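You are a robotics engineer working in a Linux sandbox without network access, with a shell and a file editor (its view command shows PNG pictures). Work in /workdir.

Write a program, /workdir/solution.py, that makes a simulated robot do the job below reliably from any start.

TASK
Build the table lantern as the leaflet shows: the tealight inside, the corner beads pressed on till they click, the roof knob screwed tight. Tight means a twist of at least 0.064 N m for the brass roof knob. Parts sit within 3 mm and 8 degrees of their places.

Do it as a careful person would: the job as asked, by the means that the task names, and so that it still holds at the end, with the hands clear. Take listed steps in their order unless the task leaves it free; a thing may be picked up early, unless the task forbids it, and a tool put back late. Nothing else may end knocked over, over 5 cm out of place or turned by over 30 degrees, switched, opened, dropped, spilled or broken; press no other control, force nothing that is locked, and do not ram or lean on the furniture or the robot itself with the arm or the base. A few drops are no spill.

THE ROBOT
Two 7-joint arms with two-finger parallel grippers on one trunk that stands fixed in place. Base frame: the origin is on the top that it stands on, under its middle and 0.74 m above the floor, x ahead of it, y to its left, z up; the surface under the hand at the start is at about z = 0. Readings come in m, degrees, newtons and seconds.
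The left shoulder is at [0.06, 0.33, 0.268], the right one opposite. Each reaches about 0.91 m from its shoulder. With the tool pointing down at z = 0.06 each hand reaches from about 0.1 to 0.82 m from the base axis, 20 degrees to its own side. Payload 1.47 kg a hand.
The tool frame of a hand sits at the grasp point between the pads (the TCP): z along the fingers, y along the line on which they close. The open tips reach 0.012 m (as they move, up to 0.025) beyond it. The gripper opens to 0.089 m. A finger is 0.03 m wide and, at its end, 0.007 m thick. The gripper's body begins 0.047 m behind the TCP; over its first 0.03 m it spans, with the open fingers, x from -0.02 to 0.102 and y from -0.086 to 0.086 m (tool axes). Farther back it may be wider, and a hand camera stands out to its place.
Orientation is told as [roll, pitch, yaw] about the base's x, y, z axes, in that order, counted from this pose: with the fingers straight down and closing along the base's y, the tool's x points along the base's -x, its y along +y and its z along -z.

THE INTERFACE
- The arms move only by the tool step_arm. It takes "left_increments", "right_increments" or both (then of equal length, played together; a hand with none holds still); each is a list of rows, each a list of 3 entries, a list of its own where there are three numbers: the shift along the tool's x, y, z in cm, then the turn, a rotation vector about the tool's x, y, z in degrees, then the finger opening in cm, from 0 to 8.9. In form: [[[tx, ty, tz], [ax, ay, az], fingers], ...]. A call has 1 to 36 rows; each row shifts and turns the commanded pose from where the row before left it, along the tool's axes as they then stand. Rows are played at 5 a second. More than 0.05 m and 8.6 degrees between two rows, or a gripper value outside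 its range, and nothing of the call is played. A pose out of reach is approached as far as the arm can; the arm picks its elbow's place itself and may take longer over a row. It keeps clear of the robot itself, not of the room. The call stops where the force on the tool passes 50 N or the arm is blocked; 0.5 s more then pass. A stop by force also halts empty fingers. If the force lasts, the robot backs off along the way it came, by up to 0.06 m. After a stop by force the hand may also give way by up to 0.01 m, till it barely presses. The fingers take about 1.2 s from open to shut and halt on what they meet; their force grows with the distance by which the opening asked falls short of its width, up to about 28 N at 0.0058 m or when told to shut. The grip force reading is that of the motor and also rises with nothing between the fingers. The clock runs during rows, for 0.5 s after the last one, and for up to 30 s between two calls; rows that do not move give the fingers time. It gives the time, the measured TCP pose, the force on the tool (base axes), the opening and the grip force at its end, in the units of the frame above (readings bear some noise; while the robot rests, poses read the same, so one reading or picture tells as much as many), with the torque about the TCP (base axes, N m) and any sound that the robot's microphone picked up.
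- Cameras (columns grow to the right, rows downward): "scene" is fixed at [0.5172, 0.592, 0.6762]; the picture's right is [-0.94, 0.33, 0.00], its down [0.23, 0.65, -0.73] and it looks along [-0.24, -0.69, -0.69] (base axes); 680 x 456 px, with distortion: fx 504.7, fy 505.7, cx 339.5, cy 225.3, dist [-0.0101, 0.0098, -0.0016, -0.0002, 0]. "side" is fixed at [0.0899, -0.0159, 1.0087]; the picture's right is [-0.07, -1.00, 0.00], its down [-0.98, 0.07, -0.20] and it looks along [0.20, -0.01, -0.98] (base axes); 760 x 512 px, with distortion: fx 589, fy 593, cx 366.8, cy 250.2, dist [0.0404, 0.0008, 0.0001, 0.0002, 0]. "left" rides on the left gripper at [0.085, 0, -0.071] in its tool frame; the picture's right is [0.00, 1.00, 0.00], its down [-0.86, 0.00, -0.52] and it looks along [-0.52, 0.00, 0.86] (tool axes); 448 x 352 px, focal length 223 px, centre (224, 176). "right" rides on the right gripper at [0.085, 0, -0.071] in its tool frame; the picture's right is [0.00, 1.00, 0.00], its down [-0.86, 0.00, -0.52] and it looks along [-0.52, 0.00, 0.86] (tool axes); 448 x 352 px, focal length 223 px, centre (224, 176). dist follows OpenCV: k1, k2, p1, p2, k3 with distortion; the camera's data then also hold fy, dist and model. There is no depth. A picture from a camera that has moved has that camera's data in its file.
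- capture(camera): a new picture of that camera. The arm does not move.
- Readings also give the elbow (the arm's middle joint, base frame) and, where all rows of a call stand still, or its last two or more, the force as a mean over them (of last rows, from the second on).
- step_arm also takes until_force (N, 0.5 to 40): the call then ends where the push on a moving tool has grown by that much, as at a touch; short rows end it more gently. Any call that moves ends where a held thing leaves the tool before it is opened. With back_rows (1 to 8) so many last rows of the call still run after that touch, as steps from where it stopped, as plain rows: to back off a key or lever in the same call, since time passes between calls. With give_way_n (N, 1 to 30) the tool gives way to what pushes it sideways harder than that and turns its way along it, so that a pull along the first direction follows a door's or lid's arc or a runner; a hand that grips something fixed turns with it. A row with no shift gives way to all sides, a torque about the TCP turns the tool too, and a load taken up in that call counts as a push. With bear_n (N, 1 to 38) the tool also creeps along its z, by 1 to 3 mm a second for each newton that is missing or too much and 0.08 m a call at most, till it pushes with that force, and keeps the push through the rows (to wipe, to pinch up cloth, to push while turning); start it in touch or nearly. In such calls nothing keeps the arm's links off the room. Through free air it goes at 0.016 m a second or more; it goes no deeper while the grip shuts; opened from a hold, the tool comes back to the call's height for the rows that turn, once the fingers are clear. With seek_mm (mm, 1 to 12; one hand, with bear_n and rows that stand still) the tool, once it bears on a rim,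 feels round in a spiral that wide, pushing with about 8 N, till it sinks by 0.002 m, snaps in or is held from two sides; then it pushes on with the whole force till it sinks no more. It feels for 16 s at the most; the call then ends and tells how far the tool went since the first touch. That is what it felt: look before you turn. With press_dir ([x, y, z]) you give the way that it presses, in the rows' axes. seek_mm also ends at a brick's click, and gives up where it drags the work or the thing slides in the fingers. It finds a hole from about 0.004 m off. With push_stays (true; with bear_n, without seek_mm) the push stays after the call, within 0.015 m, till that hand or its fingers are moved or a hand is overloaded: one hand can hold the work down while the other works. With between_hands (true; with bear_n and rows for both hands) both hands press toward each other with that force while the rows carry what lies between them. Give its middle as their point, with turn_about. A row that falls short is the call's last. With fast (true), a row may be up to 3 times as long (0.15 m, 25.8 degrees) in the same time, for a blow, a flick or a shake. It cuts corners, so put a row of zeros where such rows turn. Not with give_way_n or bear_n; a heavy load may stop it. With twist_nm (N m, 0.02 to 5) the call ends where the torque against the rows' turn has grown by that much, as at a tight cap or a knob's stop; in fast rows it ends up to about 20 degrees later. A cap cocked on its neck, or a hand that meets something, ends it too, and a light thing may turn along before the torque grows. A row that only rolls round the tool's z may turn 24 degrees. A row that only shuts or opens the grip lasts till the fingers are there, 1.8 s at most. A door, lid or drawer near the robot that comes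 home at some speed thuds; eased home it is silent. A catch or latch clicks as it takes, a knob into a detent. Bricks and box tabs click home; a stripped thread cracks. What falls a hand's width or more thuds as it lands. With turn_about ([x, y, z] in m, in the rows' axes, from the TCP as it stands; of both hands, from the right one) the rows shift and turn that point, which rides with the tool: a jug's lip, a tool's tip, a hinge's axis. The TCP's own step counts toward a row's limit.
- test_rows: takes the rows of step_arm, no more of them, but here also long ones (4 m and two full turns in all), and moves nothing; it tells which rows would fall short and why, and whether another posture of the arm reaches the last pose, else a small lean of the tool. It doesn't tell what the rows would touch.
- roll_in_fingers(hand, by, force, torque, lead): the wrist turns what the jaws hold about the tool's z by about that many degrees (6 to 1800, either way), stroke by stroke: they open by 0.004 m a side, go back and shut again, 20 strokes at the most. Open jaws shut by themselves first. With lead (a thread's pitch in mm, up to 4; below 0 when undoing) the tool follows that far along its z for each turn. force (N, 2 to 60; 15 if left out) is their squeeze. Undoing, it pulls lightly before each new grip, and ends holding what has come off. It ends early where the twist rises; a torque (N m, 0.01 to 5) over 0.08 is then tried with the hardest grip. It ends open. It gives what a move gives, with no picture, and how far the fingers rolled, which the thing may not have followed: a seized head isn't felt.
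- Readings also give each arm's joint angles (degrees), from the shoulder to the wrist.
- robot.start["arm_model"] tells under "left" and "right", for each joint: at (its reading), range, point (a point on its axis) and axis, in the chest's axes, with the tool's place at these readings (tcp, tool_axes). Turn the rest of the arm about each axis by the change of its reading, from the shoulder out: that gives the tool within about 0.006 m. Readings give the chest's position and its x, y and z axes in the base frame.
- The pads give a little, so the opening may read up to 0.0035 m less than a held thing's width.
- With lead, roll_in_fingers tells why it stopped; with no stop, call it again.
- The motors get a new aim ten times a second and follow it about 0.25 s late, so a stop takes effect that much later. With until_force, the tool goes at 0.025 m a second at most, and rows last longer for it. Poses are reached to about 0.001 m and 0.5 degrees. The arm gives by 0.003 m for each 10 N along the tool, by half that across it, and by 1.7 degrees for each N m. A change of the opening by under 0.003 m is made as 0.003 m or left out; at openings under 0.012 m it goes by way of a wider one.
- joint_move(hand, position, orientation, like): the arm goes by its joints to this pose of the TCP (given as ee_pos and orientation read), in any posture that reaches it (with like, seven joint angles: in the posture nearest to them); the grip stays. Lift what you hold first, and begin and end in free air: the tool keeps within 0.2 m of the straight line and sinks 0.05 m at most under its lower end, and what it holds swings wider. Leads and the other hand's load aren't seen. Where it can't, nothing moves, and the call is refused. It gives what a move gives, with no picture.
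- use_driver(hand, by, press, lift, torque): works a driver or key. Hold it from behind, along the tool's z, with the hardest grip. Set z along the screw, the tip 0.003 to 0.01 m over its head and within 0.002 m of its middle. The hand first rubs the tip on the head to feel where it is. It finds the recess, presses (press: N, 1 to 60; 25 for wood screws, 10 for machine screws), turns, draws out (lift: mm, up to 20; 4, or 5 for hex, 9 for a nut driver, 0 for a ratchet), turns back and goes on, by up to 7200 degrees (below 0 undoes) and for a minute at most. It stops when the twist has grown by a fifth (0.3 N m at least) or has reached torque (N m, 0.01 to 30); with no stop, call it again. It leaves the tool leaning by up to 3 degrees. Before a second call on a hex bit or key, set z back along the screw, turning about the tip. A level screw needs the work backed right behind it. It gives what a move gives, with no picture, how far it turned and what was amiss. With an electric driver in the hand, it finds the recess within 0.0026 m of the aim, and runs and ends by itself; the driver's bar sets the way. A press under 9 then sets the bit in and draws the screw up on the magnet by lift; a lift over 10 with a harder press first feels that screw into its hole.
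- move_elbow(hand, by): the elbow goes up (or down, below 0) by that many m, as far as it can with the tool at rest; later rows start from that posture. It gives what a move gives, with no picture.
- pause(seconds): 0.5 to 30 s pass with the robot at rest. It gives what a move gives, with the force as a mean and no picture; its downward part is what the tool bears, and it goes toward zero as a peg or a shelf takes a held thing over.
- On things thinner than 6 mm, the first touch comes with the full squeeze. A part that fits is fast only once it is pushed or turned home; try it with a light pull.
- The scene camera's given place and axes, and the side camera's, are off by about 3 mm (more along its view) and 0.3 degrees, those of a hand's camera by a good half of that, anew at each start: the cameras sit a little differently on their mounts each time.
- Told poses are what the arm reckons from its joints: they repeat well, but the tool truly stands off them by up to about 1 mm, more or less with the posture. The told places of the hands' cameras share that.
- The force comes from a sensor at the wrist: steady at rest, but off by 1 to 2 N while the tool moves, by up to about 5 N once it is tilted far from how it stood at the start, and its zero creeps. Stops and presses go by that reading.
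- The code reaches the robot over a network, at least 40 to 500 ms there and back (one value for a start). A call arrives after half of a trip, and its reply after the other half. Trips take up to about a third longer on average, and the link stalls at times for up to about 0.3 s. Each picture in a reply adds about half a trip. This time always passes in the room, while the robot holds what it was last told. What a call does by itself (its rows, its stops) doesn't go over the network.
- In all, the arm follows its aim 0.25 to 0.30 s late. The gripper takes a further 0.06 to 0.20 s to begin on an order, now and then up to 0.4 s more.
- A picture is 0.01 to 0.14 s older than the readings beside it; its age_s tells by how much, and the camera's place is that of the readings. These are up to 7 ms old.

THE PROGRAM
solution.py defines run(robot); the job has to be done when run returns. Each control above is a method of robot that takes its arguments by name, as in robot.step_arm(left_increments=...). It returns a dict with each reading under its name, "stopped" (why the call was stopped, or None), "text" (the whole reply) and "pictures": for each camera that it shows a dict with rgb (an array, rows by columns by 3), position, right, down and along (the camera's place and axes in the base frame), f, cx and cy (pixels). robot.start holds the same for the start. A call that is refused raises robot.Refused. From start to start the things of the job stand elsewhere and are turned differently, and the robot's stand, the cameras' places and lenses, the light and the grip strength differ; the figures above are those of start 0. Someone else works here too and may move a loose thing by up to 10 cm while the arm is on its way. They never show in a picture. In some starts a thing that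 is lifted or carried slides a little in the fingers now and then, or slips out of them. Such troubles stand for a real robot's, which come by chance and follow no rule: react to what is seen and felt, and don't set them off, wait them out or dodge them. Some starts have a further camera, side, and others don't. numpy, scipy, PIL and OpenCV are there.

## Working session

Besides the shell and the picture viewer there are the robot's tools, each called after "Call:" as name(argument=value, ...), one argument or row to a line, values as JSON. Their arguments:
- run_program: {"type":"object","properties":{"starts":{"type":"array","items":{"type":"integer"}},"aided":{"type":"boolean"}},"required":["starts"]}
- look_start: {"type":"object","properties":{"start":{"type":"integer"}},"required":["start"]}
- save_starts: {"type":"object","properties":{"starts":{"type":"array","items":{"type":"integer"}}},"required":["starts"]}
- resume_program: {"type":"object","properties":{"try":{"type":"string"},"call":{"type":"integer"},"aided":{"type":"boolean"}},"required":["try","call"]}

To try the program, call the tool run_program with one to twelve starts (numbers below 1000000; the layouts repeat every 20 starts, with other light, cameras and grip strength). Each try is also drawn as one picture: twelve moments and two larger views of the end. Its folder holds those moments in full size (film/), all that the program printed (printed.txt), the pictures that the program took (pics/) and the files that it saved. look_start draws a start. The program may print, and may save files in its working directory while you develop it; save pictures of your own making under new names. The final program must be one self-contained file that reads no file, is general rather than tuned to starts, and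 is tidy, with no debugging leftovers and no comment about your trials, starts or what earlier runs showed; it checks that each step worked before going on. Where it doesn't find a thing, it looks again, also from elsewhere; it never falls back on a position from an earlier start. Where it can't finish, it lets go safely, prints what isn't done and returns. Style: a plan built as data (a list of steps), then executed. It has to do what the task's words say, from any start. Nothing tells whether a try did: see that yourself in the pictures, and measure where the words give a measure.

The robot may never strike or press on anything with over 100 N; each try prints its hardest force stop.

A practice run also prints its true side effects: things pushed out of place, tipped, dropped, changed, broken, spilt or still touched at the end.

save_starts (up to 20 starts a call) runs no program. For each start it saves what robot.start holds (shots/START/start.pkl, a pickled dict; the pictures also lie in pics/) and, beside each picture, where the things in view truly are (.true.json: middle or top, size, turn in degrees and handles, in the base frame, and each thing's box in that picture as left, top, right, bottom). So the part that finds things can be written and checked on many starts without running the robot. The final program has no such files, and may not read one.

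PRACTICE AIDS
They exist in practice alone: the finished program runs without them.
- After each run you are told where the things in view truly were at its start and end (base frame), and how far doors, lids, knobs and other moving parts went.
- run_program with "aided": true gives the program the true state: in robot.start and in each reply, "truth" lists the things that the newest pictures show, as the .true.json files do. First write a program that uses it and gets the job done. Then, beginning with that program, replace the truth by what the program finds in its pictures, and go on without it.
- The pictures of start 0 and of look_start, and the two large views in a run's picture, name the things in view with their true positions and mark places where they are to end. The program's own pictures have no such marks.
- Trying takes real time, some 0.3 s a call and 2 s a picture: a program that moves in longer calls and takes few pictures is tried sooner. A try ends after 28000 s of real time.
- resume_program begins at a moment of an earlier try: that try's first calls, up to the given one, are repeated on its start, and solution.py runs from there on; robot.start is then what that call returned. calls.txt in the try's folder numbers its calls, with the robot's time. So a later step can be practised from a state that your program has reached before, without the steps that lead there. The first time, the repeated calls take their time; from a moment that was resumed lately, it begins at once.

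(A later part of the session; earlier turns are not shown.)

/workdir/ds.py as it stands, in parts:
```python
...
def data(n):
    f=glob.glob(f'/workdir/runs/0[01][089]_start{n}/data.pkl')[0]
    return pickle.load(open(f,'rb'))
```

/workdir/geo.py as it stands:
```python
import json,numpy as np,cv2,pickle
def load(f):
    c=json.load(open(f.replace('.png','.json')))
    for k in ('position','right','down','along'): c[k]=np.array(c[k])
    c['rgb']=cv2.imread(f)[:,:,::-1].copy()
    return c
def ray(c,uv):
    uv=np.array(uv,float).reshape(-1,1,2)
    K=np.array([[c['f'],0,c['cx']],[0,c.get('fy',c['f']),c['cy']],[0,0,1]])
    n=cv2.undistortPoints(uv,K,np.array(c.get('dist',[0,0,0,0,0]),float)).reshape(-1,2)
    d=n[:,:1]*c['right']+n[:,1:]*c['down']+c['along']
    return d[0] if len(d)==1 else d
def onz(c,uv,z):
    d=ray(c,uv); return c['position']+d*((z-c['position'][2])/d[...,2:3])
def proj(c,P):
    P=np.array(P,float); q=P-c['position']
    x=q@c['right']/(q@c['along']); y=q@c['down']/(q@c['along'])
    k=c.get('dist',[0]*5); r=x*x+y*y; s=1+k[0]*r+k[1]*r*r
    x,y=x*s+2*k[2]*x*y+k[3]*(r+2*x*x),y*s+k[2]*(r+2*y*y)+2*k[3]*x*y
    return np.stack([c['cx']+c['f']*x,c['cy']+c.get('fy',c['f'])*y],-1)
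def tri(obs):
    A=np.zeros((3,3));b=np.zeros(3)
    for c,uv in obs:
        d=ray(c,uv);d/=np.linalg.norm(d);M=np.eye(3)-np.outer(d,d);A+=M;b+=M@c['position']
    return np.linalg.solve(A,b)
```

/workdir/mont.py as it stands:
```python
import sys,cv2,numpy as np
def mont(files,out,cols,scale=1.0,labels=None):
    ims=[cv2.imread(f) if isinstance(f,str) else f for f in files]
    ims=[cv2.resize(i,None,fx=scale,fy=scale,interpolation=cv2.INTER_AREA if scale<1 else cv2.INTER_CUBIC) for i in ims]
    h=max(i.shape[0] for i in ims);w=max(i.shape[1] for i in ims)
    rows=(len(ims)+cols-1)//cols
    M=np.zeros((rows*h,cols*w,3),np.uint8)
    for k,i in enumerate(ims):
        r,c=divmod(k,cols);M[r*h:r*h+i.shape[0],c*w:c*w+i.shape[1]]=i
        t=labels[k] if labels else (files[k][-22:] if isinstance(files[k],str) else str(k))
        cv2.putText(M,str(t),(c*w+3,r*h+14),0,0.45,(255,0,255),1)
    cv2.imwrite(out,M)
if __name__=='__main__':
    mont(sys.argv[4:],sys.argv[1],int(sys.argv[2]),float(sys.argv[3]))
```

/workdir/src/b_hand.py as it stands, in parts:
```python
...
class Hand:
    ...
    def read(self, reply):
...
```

View /workdir/v/a.png

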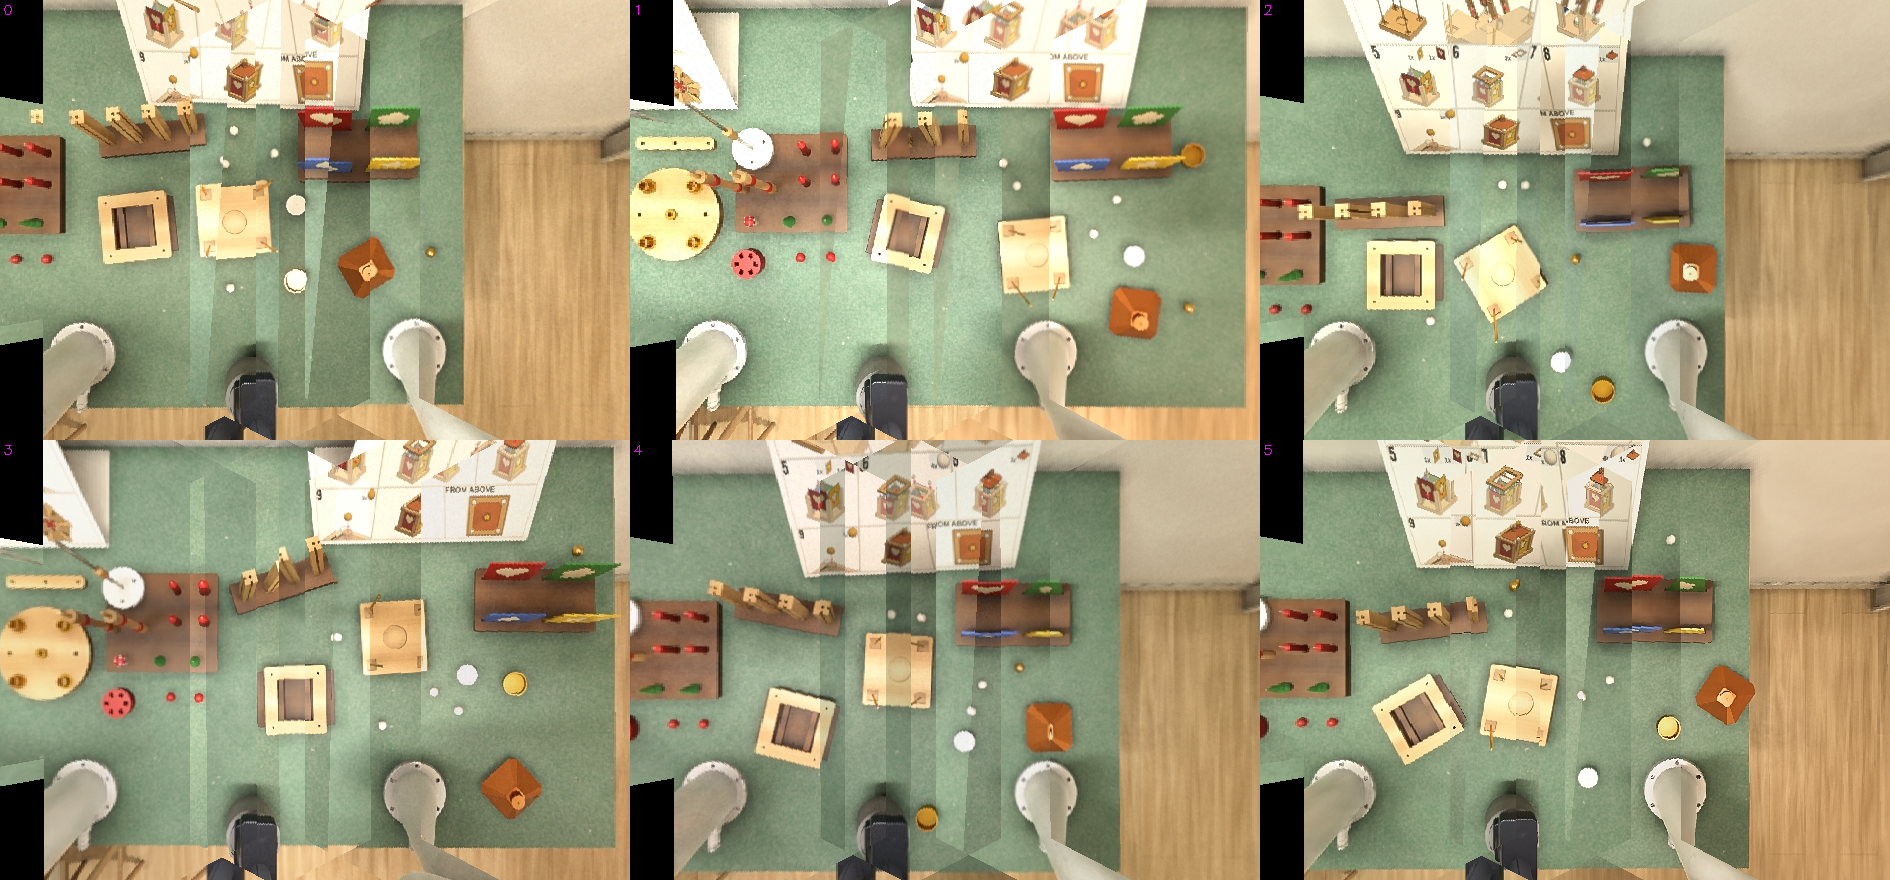

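```bash
cd /workdir; ls; wc -l src/*; cat src/a_base.py src/b_hand.py
```

```text
dbg.py
ds.py
e1.py
e10.py
e11.py
e12.py
e13.py
e14.py
e15.py
e2.py
e3.py
e4.py
e5.py
e6.py
e7.py
e8.py
e9.py
geo.py
lib0.py
m1.py
m1b.py
m1c.py
mont.py
pics
runs
shots
solution.py
src
start0
t1.py
t2.py
t3.py
t4.py
t5.py
t6.py
t7.py
t8.py
t9.py
tr.py
v
vis.py
x0.py
  133 src/a_base.py
   98 src/b_hand.py
  148 src/c_view.py
   41 src/d_parts.py
  420 total
"""Builds the table lantern as its leaflet shows.

Lengths are in millimetres and angles in degrees, in the robot's base frame.
"""
import cv2
import numpy as np

# ---------------------------------------------------------------- geometry

UP = np.array([0.0, 0.0, 1.0])
TOOL_DOWN = np.diag([-1.0, 1.0, -1.0])


class Trouble(Exception):
    """A step did not work out as planned."""


def vec(*values):
    return np.array(values, float)


def norm(v):
    return float(np.linalg.norm(v))


def rot(turn):
    """The rotation matrix of a rotation vector."""
    return cv2.Rodrigues(np.radians(np.asarray(turn, float)))[0]


def turn_of(R):
    """The rotation vector of a rotation matrix that turns by less than half a turn."""
    sine = vec(R[2, 1] - R[1, 2], R[0, 2] - R[2, 0], R[1, 0] - R[0, 1]) / 2
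    return sine / max(norm(sine), 1e-12) * np.degrees(np.arctan2(norm(sine), (np.trace(R) - 1) / 2))


def rz(angle):
    c, s = np.cos(np.radians(angle)), np.sin(np.radians(angle))
    return np.array([[c, -s, 0], [s, c, 0], [0, 0, 1]])


def heading(v):
    return float(np.degrees(np.arctan2(v[1], v[0])))


def wrap(angle, period=360):
    return (angle + period / 2) % period - period / 2


class Pose:
    """A place p and axes R; a @ b chains two poses."""

    def __init__(self, p=(0, 0, 0), R=None):
        self.p = np.array(p, float)
        self.R = np.eye(3) if R is None else R

    def __matmul__(self, other):
        return Pose(self.at(other.p), self.R @ other.R)

    def at(self, points):
        return np.asarray(points, float) @ self.R.T + self.p

    def inverse(self):
        return Pose(-self.R.T @ self.p, self.R.T)

    def shifted(self, by):
        return Pose(self.p + by, self.R)

    def at_height(self, z):
        return Pose((self.p[0], self.p[1], z), self.R)

    def nudged(self, six):
        """Shifted along and turned about its own axes."""
        return self @ Pose(six[:3], rot(six[3:]))

    @property
    def yaw(self):
        return heading(self.R[:, 1]) - 90


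def upright(x, y, z=0.0, yaw=0.0):
    return Pose((x, y, z), rz(yaw))


def tool_down(x, y, z, yaw):
    return Pose((x, y, z), rz(yaw) @ TOOL_DOWN)


# A solid is an array of boxes; each box is its middle, its three axes and its half sizes.

def box(xs, ys, zs):
    ends = np.array([xs, ys, zs], float)
    return np.vstack([ends.mean(1), np.eye(3), abs(ends[:, 1] - ends[:, 0]) / 2])[None]


def column(radius, zs):
    slab = box((-.97 * radius, .97 * radius), (-.45 * radius, .45 * radius), zs)
    return around(slab, 4, 45)


def placed(rows, pose):
    """Boxes or edges taken to a pose: the first row is a point, all but the last are directions."""
    rows = rows.copy()
    rows[:, :-1] = rows[:, :-1] @ pose.R.T
    rows[:, 0] += pose.p
    return rows


def around(rows, count=4, step=90):
    return np.concatenate([placed(rows, upright(0, 0, 0, step * k)) for k in range(count)])


def clearance(solid, other):
    """The gap between two solids, below zero where they overlap."""
    a, b = np.broadcast_arrays(solid[:, None], other[None])
    ways = np.cross(a[:, :, 1:4, None], b[:, :, None, 1:4]).reshape(*a.shape[:2], 9, 3)
    ways = np.concatenate([a[:, :, 1:4], b[:, :, 1:4], ways], 2)
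    length = np.linalg.norm(ways, axis=3)
    gaps = abs(ways @ (b - a)[:, :, 0, :, None])
    for c in (a, b):
        gaps -= abs(ways @ c[:, :, 1:4].swapaxes(2, 3)) @ c[:, :, 4, :, None]
    return np.where(length > .01, gaps[..., 0] / np.maximum(length, .01), -np.inf).max(2).min()


def hidden(points, eye, solid):
    """Which points the solid hides from the eye."""
    axes, half = solid[:, 1:4], solid[:, 4]
    start = np.einsum("bij,bj->bi", axes, eye - solid[:, 0])
    way = np.einsum("bij,pj->pbi", axes, points - eye) + 1e-9
    a, b = (-half - start) / way, (half - start) / way
    enter, leave = np.minimum(a, b).max(2), np.maximum(a, b).min(2)
    short_of_point = 1 - 3 / np.linalg.norm(points - eye, axis=1)[:, None]
    return ((enter < leave) & (leave > 0) & (enter < short_of_point)).any(1)


# ---------------------------------------------------------------- the hands

OPEN = 88.9
ROW_SHIFT, ROW_TURN, MOST_ROWS = 48.0, 8.3, 36
CAMERA_IN_TOOL = Pose((85, 0, -71), np.array([[0, -.8556, -.5176], [1, 0, 0], [0, -.5176, .8556]]))


def tip_reach(opening):
    """How far the finger tips reach beyond the TCP; they swing forward as they close."""
    return np.sqrt(55.0 ** 2 - ((opening - 18) / 2) ** 2) - 30


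def gripper(opening):
    """The gripper with its camera as a solid in the tool's frame."""
    tip, half = tip_reach(opening), opening / 2
    finger = np.concatenate([box((-16, 16), (half, half + 7.5), (tip - 22, tip)),
                             box((-16, 16), (half, half + 14), (tip - 42, tip - 22)),
                             box((-18, 18), (max(half - 8, .7 * half), half + 28), (tip - 58, tip - 42)),
                             box((-18, 18), (.6 * half, .25 * opening + 65), (-85, tip - 58))])
    return np.concatenate([around(finger, 2, 180),
                           box((-24, 24), (-52, 52), (-85, -47)),
                           box((-45, 45), (-55, 55), (-250, -85)),
                           box((-62, -35), (-18, 18), (-122, -80)),
                           box((68, 103), (-20, 20), (-110, -58))])


class Hand:
    """One arm with its gripper and camera."""

    def __init__(self, robot, side):
        self.robot, self.side = robot, side
        self.sign = 1 if side == "left" else -1
        self.shoulder = vec(60, 330 * self.sign)
        self.mount = np.zeros(6)
        self.read(robot.start)
        self.aim, self.grip = self.pose, min(self.width, OPEN)

    def read(self, reply):
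        roll, pitch, yaw = reply[self.side + "_orientation"]
        self.pose = Pose(1000 * np.array(reply[self.side + "_ee_pos"]),
                         rz(yaw) @ rot((0, pitch, 0)) @ rot((roll, 0, 0)) @ TOOL_DOWN)
        self.width = 1000 * reply[self.side + "_width"]
        self.force = np.array(reply[self.side + "_force"])
        self.torque = np.array(reply[self.side + "_ft_torque"])
        self.joints = reply[self.side + "_joint angles"]
        self.elbow = 1000 * np.array(reply[self.side + "_elbow"])
        self.reply = reply

    def wrist(self, pose):
        """The angle of the last joint at a pose, with the elbow straight up."""
        return wrap(self.sign * (pose.yaw - heading(pose.p[:2] - self.shoulder)) - 180)

    def polar(self, pose, wrist):
        """A pose as numbers that can be blended without passing the wrist's stop."""
        offset = pose.p[:2] - self.shoulder
        yaw = heading(offset) + self.sign * (wrist + 180)
        return np.r_[pose.p, yaw, turn_of(rz(-yaw) @ pose.R @ TOOL_DOWN)]

    def rows(self, way, grip, shift=ROW_SHIFT, turn=ROW_TURN):
        """Rows that lead from the present aim through the poses of a way."""
        wrist = self.joints[6] + wrap(self.wrist(self.aim) - self.joints[6])
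        here, a, rows = self.aim, self.polar(self.aim, wrist), []
        for pose in way:
            near = abs(wrap(self.wrist(pose) - wrist)) < 20
            wrist = wrist + wrap(self.wrist(pose) - wrist) if near else self.wrist(pose)
            b = self.polar(pose, wrist)
            count = int(max(1, np.ceil(norm((b - a)[:3]) / shift), np.ceil(norm((b - a)[3:]) / turn)))
            for c in np.linspace(a, b, count + 1)[1:]:
                there = Pose(c[:3], rz(c[3]) @ rot(c[4:]) @ TOOL_DOWN)
                step = here.inverse() @ there
                rows.append([(step.p / 10).tolist(), turn_of(step.R).tolist(), grip / 10])
                here = there
            a = b
        return rows

    def move(self, *way, grip=None, shift=ROW_SHIFT, rest=0, **options):
        """Go through the poses; gives why the arm stopped early, or None."""
        self.grip = self.grip if grip is None else float(np.clip(grip, 0, OPEN))
        way = way or (self.aim,)
        rows = self.rows(way, self.grip, shift) + [[[0, 0, 0], [0, 0, 0], self.grip / 10]] * rest
        for first in range(0, len(rows), MOST_ROWS):
            self.read(self.robot.step_arm(**{self.side + "_increments": rows[first:first + MOST_ROWS]}, **options))
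            if self.reply["stopped"]:
                self.aim = self.pose
                return self.reply["stopped"]
        miss = way[-1].inverse() @ self.pose
        self.aim = way[-1].nudged(np.r_[miss.p - np.clip(miss.p, -.6, .6),
                                        turn_of(miss.R) - np.clip(turn_of(miss.R), -.3, .3)])
        return None

    def reaches(self, *way):
        rows = self.rows(way, self.grip, shift=400, turn=90)
        return self.robot.test_rows(**{self.side + "_increments": rows})["text"]

    def look(self):
        return View(self, self.robot.capture(camera=self.side)["pictures"][self.side])
```

```bash
cd /workdir; cat src/c_view.py src/d_parts.py; cat x0.py
```

```text
# ---------------------------------------------------------------- measuring by edges

# An edge sample is a point, its direction with the thing's inside to the left, and a tint:
# the mix of red, green and blue in which the inside is the brighter, or ANY.
ANY, REDDER, YELLOWER = (0, 0, 0), (1, 0, 0), (0, 0, -1)


def line(a, b, tint, step=3.0):
    a, b = vec(*a), vec(*b)
    count = max(2, int(norm(b - a) / step))
    points = a + (np.arange(count)[:, None] + .5) / count * (b - a)
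    return np.stack(np.broadcast_arrays(points, (b - a) / norm(b - a), vec(*tint)), 1)


def ring(middle, radius, tint, count=24, axes=np.eye(3)):
    angles = np.arange(count) * 2 * np.pi / count
    out = np.stack([np.cos(angles), np.sin(angles), 0 * angles], 1)
    return np.stack(np.broadcast_arrays(vec(*middle) + radius * out @ axes.T,
                                        np.cross(UP, out) @ axes.T, vec(*tint)), 1)


def square(half, z, tint, trim=1.0, step=3.0):
    return around(line((half, trim - half, z), (half, half - trim, z), tint, step))


def hole(edges):
    return edges * vec(1, -1, 1)[:, None]


def flanks(eye, x, y, radius, zs, tint, step=4.0):
    """The two sides of an upright cylinder as the eye sees it."""
    across = rz(heading(eye - (x, y, 0)))[:, 1] * radius
    low, high = vec(x, y, zs[0]), vec(x, y, zs[1])
    return np.concatenate([line(low + across, high + across, tint, step),
                           line(high - across, low - across, tint, step)])


def outline(eye, block, tint, step=3.0):
    """The edges of a box that stand out against what lies behind it."""
    middle, half, edges = block[0, 0], block[0, 4], []
    for k in range(3):
        along, first, second = np.roll(np.eye(3), -k, 0)
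        for a, b in ((first, second), (second, -first), (-first, -second), (-second, first)):
            corner = middle + (a + b) * half
            facing = [(eye - corner) @ side > 0 for side in (a, b)]
            if facing[0] != facing[1]:
                reach = along * (half - 1) * (1 if facing[0] else -1)
                edges.append(line(corner - reach, corner + reach, tint, step))
    return np.concatenate(edges)


def ball(eye, middle, radius, tint):
    """The outline of a ball as the eye sees it."""
    toward = (eye - middle) / norm(eye - middle)
    across = rz(heading(toward))[:, 1]
    return ring(middle, radius * (1 + .5 * (radius / norm(eye - middle)) ** 2), tint, 28,
                np.stack([across, np.cross(toward, across), toward], 1))


class View:
    """A picture of a hand's camera."""

    def __init__(self, hand, picture):
        self.hand = hand
        self.image = picture["rgb"].astype(np.float32)
        u, _, v = np.linalg.svd(np.array([picture["right"], picture["down"], picture["along"]]).T)
        self.told = Pose(1000 * np.array(picture["position"]), u @ v)
        self.focal, self.middle = picture["f"], vec(picture["cx"] - .5, picture["cy"] - .5)
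        self.tool = hand.pose
        self.fingers = placed(gripper(hand.width)[:8], hand.pose)

    @property
    def camera(self):
        return self.told.nudged(self.hand.mount)

    def pixels(self, points, camera=None):
        seen = (camera or self.camera).inverse().at(points)
        return self.middle + self.focal * seen[..., :2] / np.maximum(seen[..., 2:], 1)

    def sees(self, points, blinds=None):
        """Which points are in the picture and not behind the fingers or the blinds."""
        pixels = self.pixels(points)
        inside = ((pixels > 3) & (pixels < vec(*self.image.shape[1::-1]) - (4, 18))).all(1)
        solid = self.fingers if blinds is None else np.concatenate([self.fingers, blinds])
        return inside & ~hidden(points, self.camera.p, solid)

    def match(self, edges, reach):
        """For each sample the nearest strong edge: its pixel, its normal and whether there is one."""
        pixels = self.pixels(edges[:, 0])
        along = self.pixels(edges[:, 0] + .1 * edges[:, 1]) - pixels
        along /= np.linalg.norm(along, axis=1)[:, None] + 1e-12
        out = along[:, ::-1] * (-1, 1)
        steps = np.arange(-reach - 1, reach + 1.01, .25)
        grid = (pixels[:, None, None] + steps[:, None, None] * out[:, None, None]
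                + vec(-.8, 0, .8)[:, None] * along[:, None, None]).reshape(len(edges), -1, 2)
        profile = cv2.remap(self.image, grid.astype(np.float32), None, cv2.INTER_CUBIC,
                            borderMode=cv2.BORDER_REPLICATE).reshape(len(edges), -1, 3, 3).mean(2)
        fall, steps = profile[:, :-6] - profile[:, 6:], steps[3:-3]
        strength = np.where(edges[:, 2].any(1)[:, None], np.einsum("psc,pc->ps", fall, edges[:, 2]),
                            .7 * np.linalg.norm(fall, axis=2))
        before, here, after = strength[:, :-2], strength[:, 1:-1], strength[:, 2:]
        peaks = np.where((here >= before) & (here > after), here, 0)
        best = np.arange(len(edges)), np.argmax(peaks * np.exp(-.5 * (steps[1:-1] / reach) ** 2), 1)
        bend = np.minimum(before[best] - 2 * here[best] + after[best], -1e-6)
        offset = steps[1:-1][best[1]] + np.clip((before[best] - after[best]) / bend / 8, -.25, .25)
        return pixels + offset[:, None] * out, out, peaks[best] > 8


def fit(edges_for, pose, views, spread, reaches=(4, 3, 2, 1.5), blinds=None, mount_spread=0):
    """Lays a thing's edges on the pictures.

    Gives its pose and the share of its visible edges that are where they belong. With a
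    mount_spread it also learns how the camera sits on the hand.
    """
    spread = np.r_[spread, mount_spread * vec(1, 1, 1, .1, .1, .1), .3]
    free = np.flatnonzero(spread)
    hand, x, share = views[0].hand, np.zeros(13), 0.0
    mount = hand.mount
    for reach in reaches:
        now, matches, visible = pose.nudged(x[:6]), [], 0
        for view in views:
            edges = edges_for(now.inverse().at(view.camera.p))
            edges = edges[view.sees(now.at(edges[:, 0]), blinds)]
            visible += len(edges)
            if len(edges):
                pixels, out, found = view.match(placed(edges, now), reach)
                matches.append((view, edges[found], pixels[found], out[found]))
        if sum(len(match[1]) for match in matches) < 8:
            return pose, 0.0

        def misses(x):
            at = pose.nudged(x[:6])
            return np.concatenate([
                ((view.pixels(at.at(edges[:, 0]), view.told.nudged(mount + x[6:12])) - pixels) * out).sum(1)
                + x[12] * edges[:, 2].any(1) for view, edges, pixels, out in matches])

        for _ in range(3):
            miss = misses(x)
            slope = np.stack([(misses(x + 1e-3 * np.eye(13)[k]) - miss) / 1e-3 for k in free], 1)
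            weight = 2 / (1 + (4 * miss / reach) ** 2) ** 1.5
            prior = 1 / spread[free] ** 2
            x[free] -= np.linalg.solve(slope.T @ (slope * weight[:, None]) + np.diag(prior),
                                       slope.T @ (weight * miss) + prior * x[free])
        hand.mount = mount + x[6:12]
        share = (abs(misses(x)) < .7).sum() / visible
    return pose.nudged(x[:6]), share


# ---------------------------------------------------------------- the parts

# A part's frame lies in the middle of its underside, with z up.
ROD, ROD_TOP, BASE_TOP = 50.0, 132.0, 18.0
CORNERS = [(ROD, ROD), (-ROD, ROD), (-ROD, -ROD), (ROD, -ROD)]


POST = box((-10, 10), (-10, 10), (0, 100))
PANEL = box((-43.5, 43.5), (-1.5, 1.5), (0, 95))


def base_edges(eye):
    recess = placed(hole(square(10.8, BASE_TOP, REDDER, 2.5)), upright(ROD, ROD))
    rods = [flanks(eye, x, y, 2, (30, ROD_TOP - 6), YELLOWER) for x, y in CORNERS]
    return np.concatenate([square(69, BASE_TOP, REDDER, 7), around(recess),
                           hole(ring((0, 0, BASE_TOP), 23.4, REDDER, 36))] + rods)


def post_top(tint, z=100):
    """The end of a post; its grooves face -x and -y."""
    plain = line((10, -9, z), (10, 9, z), tint, 1.5)
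    grooved = np.concatenate([line((-10, a, z), (-10, b, z), tint, 1.2) for a, b in ((9, 3), (-3, -9))]
                             + [line((-9, 2, z), (-7, 2, z), tint, .7), line((-7, -2, z), (-9, -2, z), tint, .7),
                                line((-6, 1, z), (-6, -1, z), tint, .7)])
    return around(np.concatenate([plain, grooved]), 2)


def post_edges(eye):
    sides = outline(eye, POST, ANY, 6)
    return np.concatenate([post_top(ANY), hole(ring((0, 0, 100), 2.4, REDDER, 16)), sides[sides[:, 0, 2] < 99.9]])


def panel_edges(eye):
    return outline(eye, PANEL, ANY)


def frame_edges(eye):
    return np.concatenate([square(64, 9, REDDER, 6), hole(square(40, 9, REDDER, 4)),
                           around(hole(ring((ROD, ROD, 9), 2.5, REDDER, 12)))])

np.set_printoptions(precision=2,suppress=True,linewidth=170)
def log(H,tag,s=None):
    r=H.reply
    print(tag,'t%.0f'%r['t'],H.pose.p,'yaw%.1f'%H.pose.yaw,'F',H.force,'T',H.torque,'w%.1f'%H.width,'g%.0f'%r[H.side+'_grip_force'],(s or '')[:60],r.get('sound') or '')
def tru(r,name):
    return [(t['centre'],t['yaw'],t['tilt']) for t in r.get('truth',[]) if name in t['name']]
BASE=upright(318.72,31.65,0,4.13)
def six(p): return np.r_[p.p,turn_of(rz(-p.yaw)@p.R)[:2],wrap(p.yaw)]
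def calib(H,base):
    V=[];az=heading(base.p[:2]-H.shoulder)
    for k,z in enumerate((260,170,260,170)):
        H.move(tool_down(base.p[0],base.p[1],z,az+H.sign*(45+90*k)));V.append(H.look())
    b,s=fit(base_edges,base,V,(3,3,.5,.1,.1,2),(8,6,4,3,2,1.5,1.5),mount_spread=1.7);print('calib',six(b),s,H.mount)
    return b
import pickle
_views=[]
def _look(self,tag=''):
    r=self.robot.capture(camera=self.side);pic=r['pictures'][self.side]
    rec=dict(pic,side=self.side,tool=(self.pose.p,self.pose.R),width=self.width,mount=self.mount,tag=tag,truth=r.get('truth'),t=r['t'] if 't' in r else 0)
    _views.append(rec)
    with open('views.pkl','ab') as f: pickle.dump(rec,f)
    return View(self,pic)
Hand.look=_look
seats=[upright(*CORNERS[c],14,90*c) for c in range(4)]
def lan(eye): return np.concatenate([base_edges(eye)]+[placed(post_edges(s.inverse().at(eye)),s) for s in seats])
def bead_edges(eye): return ball(eye,vec(0,0,7),8.5,(.5,0,.5))
def extra(H): return ' | '.join(l for l in H.reply['text'].split('\n') if not l.startswith(('left','right','chest','t:')))
def near_truth(H,name,xy):
    T=[vec(*t['centre'])*1000 for t in _views[-1]['truth'] if name in t['name']]
    return min(T,key=lambda p:norm(p[:2]-xy[:2]))
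def brief(H): return extra(H).replace('the force on the tool changed by as much as was asked; the commanded pose now lies on the row\'s line, as far along as the tool got','TOUCH')
def roof_edges(eye):
    z,h,c=7.3,47,35
    return np.concatenate([around(np.concatenate([line((h,-c+1,z),(h,c-1,z),(1,-1,0)),line((h-1,c+1,z),(c+1,h-1,z),(1,-1,0),2)])),ring((0,0,50),12,ANY)])
def knob_edges(eye): return ball(eye,vec(0,0,8),9.6,(1,0,-1))
def tilted(p,yaw,t,x0,depth,w): return tool_down(*p,yaw)@Pose((0,0,0),rot((0,t,0)))@Pose((-x0,0,depth-tip_reach(w)))
```

```bash
cd /workdir; cat dbg.py ds.py t9.py
```

```text
import glob,types,pickle,time
for f in sorted(glob.glob('/workdir/src/[a-f]_*.py')): exec(open(f).read())
from geo import load
from mont import mont
np.set_printoptions(precision=2,suppress=True,linewidth=170)
class FH:
    def __init__(s,mount=None): s.mount=np.zeros(6) if mount is None else np.array(mount,float)
def mkview(c,hand,width=88.9):
    if isinstance(c,str): c=load(c)
    hand.pose=Pose(1000*np.array(c['position']),np.array([c['right'],c['down'],c['along']]).T)@CAMERA_IN_TOOL.inverse();hand.width=width
    return View(hand,c)
def overlay(v,fn,pose,k=4,blinds=None,crop=12,gain=1):
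    im=cv2.resize(np.clip(v.image[:,:,::-1]*gain,0,255).astype(np.uint8),None,fx=k,fy=k,interpolation=cv2.INTER_CUBIC)
    E=placed(fn(pose.inverse().at(v.camera.p)),pose);P0=v.pixels(E[:,0]);E=E[v.sees(E[:,0],blinds)]
    if not len(E): return im[:50,:50]
    q,n,ok=v.match(E,1.5);P=v.pixels(E[:,0])
    for a,b,o in zip(P,q,ok): cv2.circle(im,tuple(np.round((a+.5)*k-.5).astype(int).tolist()),1,(255,0,0) if o and norm(a-b)<.7 else (0,0,255),-1)
    if crop is None: return im
    a=np.maximum((P.min(0)-crop)*k,0).astype(int);b=((P.max(0)+crop)*k).astype(int)
    return im[a[1]:b[1],a[0]:b[0]]
def six(p): return np.r_[p.p,turn_of(rz(-p.yaw)@p.R)[:2],wrap(p.yaw)]
def recs(run):
    out=[]
    with open(glob.glob(f'/workdir/runs/{run}*/views.pkl')[0],'rb') as f:
        while True:
            try: out.append(pickle.load(f))
            except EOFError: return out
def rview(r,H=None):
    H=H or FH(r['mount']);H.pose=Pose(*r['tool']);H.width=r['width'];return View(H,r)
def sheet(R,cols=4,scale=1,idx=None):
    idx=range(len(R)) if idx is None else idx
    mont([R[i]['rgb'][:,:,::-1].copy() for i in idx],'v/a.png',cols,scale,[f"{i} {R[i]['tag']}" for i in idx])
import pickle,glob,numpy as np,cv2
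def data(n):
    f=glob.glob(f'/workdir/runs/0[01][089]_start{n}/data.pkl')[0]
    return pickle.load(open(f,'rb'))
exec(open('dbg.py').read())
from ds import data
ims=[]
for n in (20,24,32,36,33,29):
    o,t=data(n);acc=[];
    xs,ys=np.meshgrid(np.arange(760,-120,-2.),np.arange(500,-760,-2.),indexing='ij');P=np.stack([xs,ys,0*xs],-1).reshape(-1,3)
    best=np.full(len(P),9e9);out=np.zeros((len(P),3))
    for tag,side,c in o:
        if tag!='survey':continue
        v=mkview(c,FH());u=v.pixels(P);ok=(u>0).all(1)&(u[:,0]<447)&(u[:,1]<330)&((u[:,1]<208)|(abs(u[:,0]-224)<75))
        d=np.linalg.norm(P-v.camera.p,axis=1);k=ok&(d<best);best[k]=d[k];out[k]=v.image[u[k,1].astype(int),u[k,0].astype(int)]
    ims.append(out.reshape(*xs.shape,3)[:,:,::-1].astype(np.uint8))
mont(ims,'v/a.png',3,1)
```

View /workdir/start0/pics/000_scene.png

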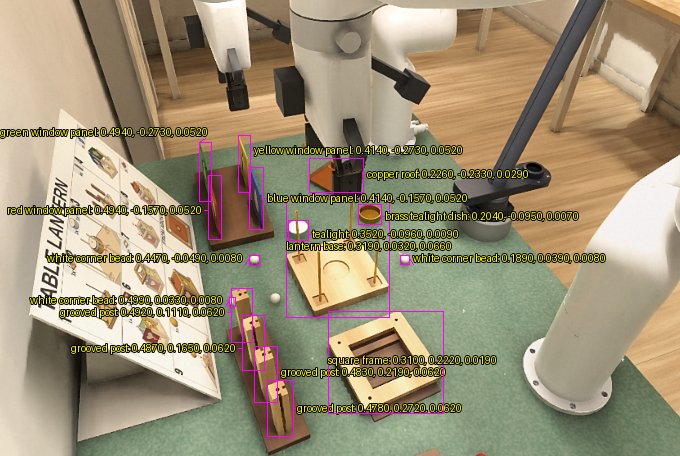

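```bash
cd /workdir; cat mont.py tr.py t8.py; cat > t10.py <<'E'
exec(open('dbg.py').read())
from ds import data
o,t=data(24)
print([(a,b) for a,b,c in o]); print(t if not isinstance(t,list) else [(x['name'],x['centre'],x.get('yaw'),x.get('size')) for x in t])
mont([c['rgb'][:,:,::-1].copy() for a,b,c in o],'v/a.png',4,1)
E
python t10.py; ls shots | head -50; ls shots/20 shots/0 2>/dev/null
```

```text
import sys,cv2,numpy as np
def mont(files,out,cols,scale=1.0,labels=None):
    ims=[cv2.imread(f) if isinstance(f,str) else f for f in files]
    ims=[cv2.resize(i,None,fx=scale,fy=scale,interpolation=cv2.INTER_AREA if scale<1 else cv2.INTER_CUBIC) for i in ims]
    h=max(i.shape[0] for i in ims);w=max(i.shape[1] for i in ims)
    rows=(len(ims)+cols-1)//cols
    M=np.zeros((rows*h,cols*w,3),np.uint8)
    for k,i in enumerate(ims):
        r,c=divmod(k,cols);M[r*h:r*h+i.shape[0],c*w:c*w+i.shape[1]]=i
        t=labels[k] if labels else (files[k][-22:] if isinstance(files[k],str) else str(k))
        cv2.putText(M,str(t),(c*w+3,r*h+14),0,0.45,(255,0,255),1)
    cv2.imwrite(out,M)
if __name__=='__main__':
    mont(sys.argv[4:],sys.argv[1],int(sys.argv[2]),float(sys.argv[3]))
import json,glob,pickle,numpy as np
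def truth(n):
    d={}
    for f in glob.glob(f'shots/{n}/pics/000_*.true.json'):
        for t in json.load(open(f))['things']:
            d[(t['name'],tuple(t['centre']))]=t
    return list(d.values())
if __name__=='__main__':
  for n in range(20):
    s=pickle.load(open(f'shots/{n}/start.pkl','rb'))
    print('==',n,s['left_ee_pos'],s['right_ee_pos'],s['chest position'])
    o=''
    for t in sorted(truth(n),key=lambda t:t['name']):
        nm=t['name'].split()
        o+=f"{nm[0][:3]+nm[-1][:4]}({t['centre'][0]*1000:.0f},{t['centre'][1]*1000:.0f},{t['centre'][2]*1000:.0f}|{t['yaw']:.0f}) "
    print(o)
  seen={}
  for n in range(20):
    for t in truth(n): seen.setdefault(t['name'],set()).add((tuple(t['size']),tuple(t['foot_top_z']),t['tilt']))
  for k,v in seen.items(): print(k,v)
exec(open('dbg.py').read())
from ds import data
import collections
S=collections.defaultdict(list);F=[]
for n in range(20,40):
    o,t=data(n)
    for tag,side,c in o:
        v=mkview(c,FH());im=v.image
        r,g,b=im.transpose(2,0,1);m=(g>1.08*r)&(g>1.02*b)&(g>50)&(g<1.7*r)
        if m.mean()<.03: continue
        felt=np.median(im[m],0);F.append(np.r_[felt/felt[1],felt[1]])
        bal=im*(vec(.86,1,.82)*150/felt)
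        def add(name,P):
            P=np.array(P,float);P=P[v.sees(P)]
            if len(P) and (np.linalg.norm(P[:,:2]-v.camera.p[:2],axis=1)<1.1*v.camera.p[2]).all():
                u=np.round(v.pixels(P)).astype(int);S[name]+=list(bal[u[:,1],u[:,0]])
        add('felt',[]) if 0 else S['felt'].extend(bal[m][::400])
        for x in t:
            p=upright(x['centre'][0]*1000,x['centre'][1]*1000,0,x['yaw']);nm=x['name']
            if 'base' in nm: add('base',p.at([[a,b,18] for a in(-35,0,35) for b in(-35,0,35)]))
            if 'frame' in nm: add('frame',p.at([[52,0,23],[-52,0,23],[0,52,23],[0,-52,23]]));add('dark',p.at([[0,0,8]]))
            if 'roof' in nm: add('roof',p.at([[30,0,20],[-30,0,20],[0,30,20],[0,-30,20]]))
            if 'dish' in nm: add('dish',p.at([[0,0,8],[9,0,8],[-9,0,8]]))
            if nm=='tealight': add('tea',p.at([[9,0,17],[-9,0,17]]))
            if 'bead' in nm: add('bead',p.at([[0,0,7]]))
            if 'post' in nm: add('post',p.at([[5,5,60],[5,5,90],[-5,-5,105]]))
            if 'panel' in nm and abs(p.inverse().at(v.camera.p)[1])>60: add(nm.split()[0],p.at([[35,0,80],[-35,0,80]]))
F=np.array(F);print('felt raw',np.percentile(F,[0,5,50,95,100],axis=0))
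for k,a in S.items():
    a=np.array(a,np.float32);h=cv2.cvtColor(a[None]/255,cv2.COLOR_RGB2HSV)[0];h[:,0]=(h[:,0]+30)%360-30
    q=np.percentile(h,[3,15,50,85,97],axis=0);print('%-7s'%k,len(a),'H',q[:,0].round(),'S',q[:,1].round(2),'V',(q[:,2]*255).round())
[('survey', 'left'), ('survey', 'left'), ('post', 'left'), ('frame', 'left'), ('survey', 'right'), ('survey', 'right'), ('survey', 'right'), ('panel', 'right')]
[('lantern base', [0.253, -0.306, 0.066], 95.0, [0.138, 0.138, 0.132]), ('brass tealight dish', [0.446, -0.616, 0.007], -101.0, [0.045, 0.045, 0.014]), ('tealight', [0.251, -0.502, 0.009], -35.0, [0.038, 0.038, 0.017]), ('grooved post', [0.469, -0.004, 0.062], 92.0, [0.02, 0.02, 0.1]), ('grooved post', [0.471, -0.058, 0.062], -178.0, [0.02, 0.02, 0.1]), ('grooved post', [0.473, -0.112, 0.062], 92.0, [0.02, 0.02, 0.1]), ('grooved post', [0.475, -0.166, 0.062], -178.0, [0.02, 0.02, 0.1]), ('red window panel', [0.494, -0.397, 0.052], -88.0, [0.087, 0.003, 0.095]), ('yellow window panel', [0.418, -0.516, 0.052], -88.0, [0.087, 0.003, 0.095]), ('green window panel', [0.498, -0.513, 0.052], -88.0, [0.087, 0.003, 0.095]), ('blue window panel', [0.414, -0.4, 0.052], -88.0, [0.087, 0.003, 0.095]), ('square frame', [0.294, -0.054, 0.019], -103.0, [0.128, 0.128, 0.009]), ('copper roof', [0.138, -0.507, 0.029], 83.0, [0.094, 0.094, 0.058]), ('white corner bead', [0.431, -0.242, 0.008], -151.0, [0.017, 0.017, 0.015]), ('white corner bead', [0.36, -0.47, 0.008], 142.0, [0.017, 0.017, 0.015]), ('white corner bead', [0.387, -0.269, 0.008], -5.0, [0.017, 0.017, 0.015])]
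0
1
10
11
12
13
14
15
16
17
18
19
2
3
4
5
6
7
8
9
shots/0:
pics
start.pkl
```

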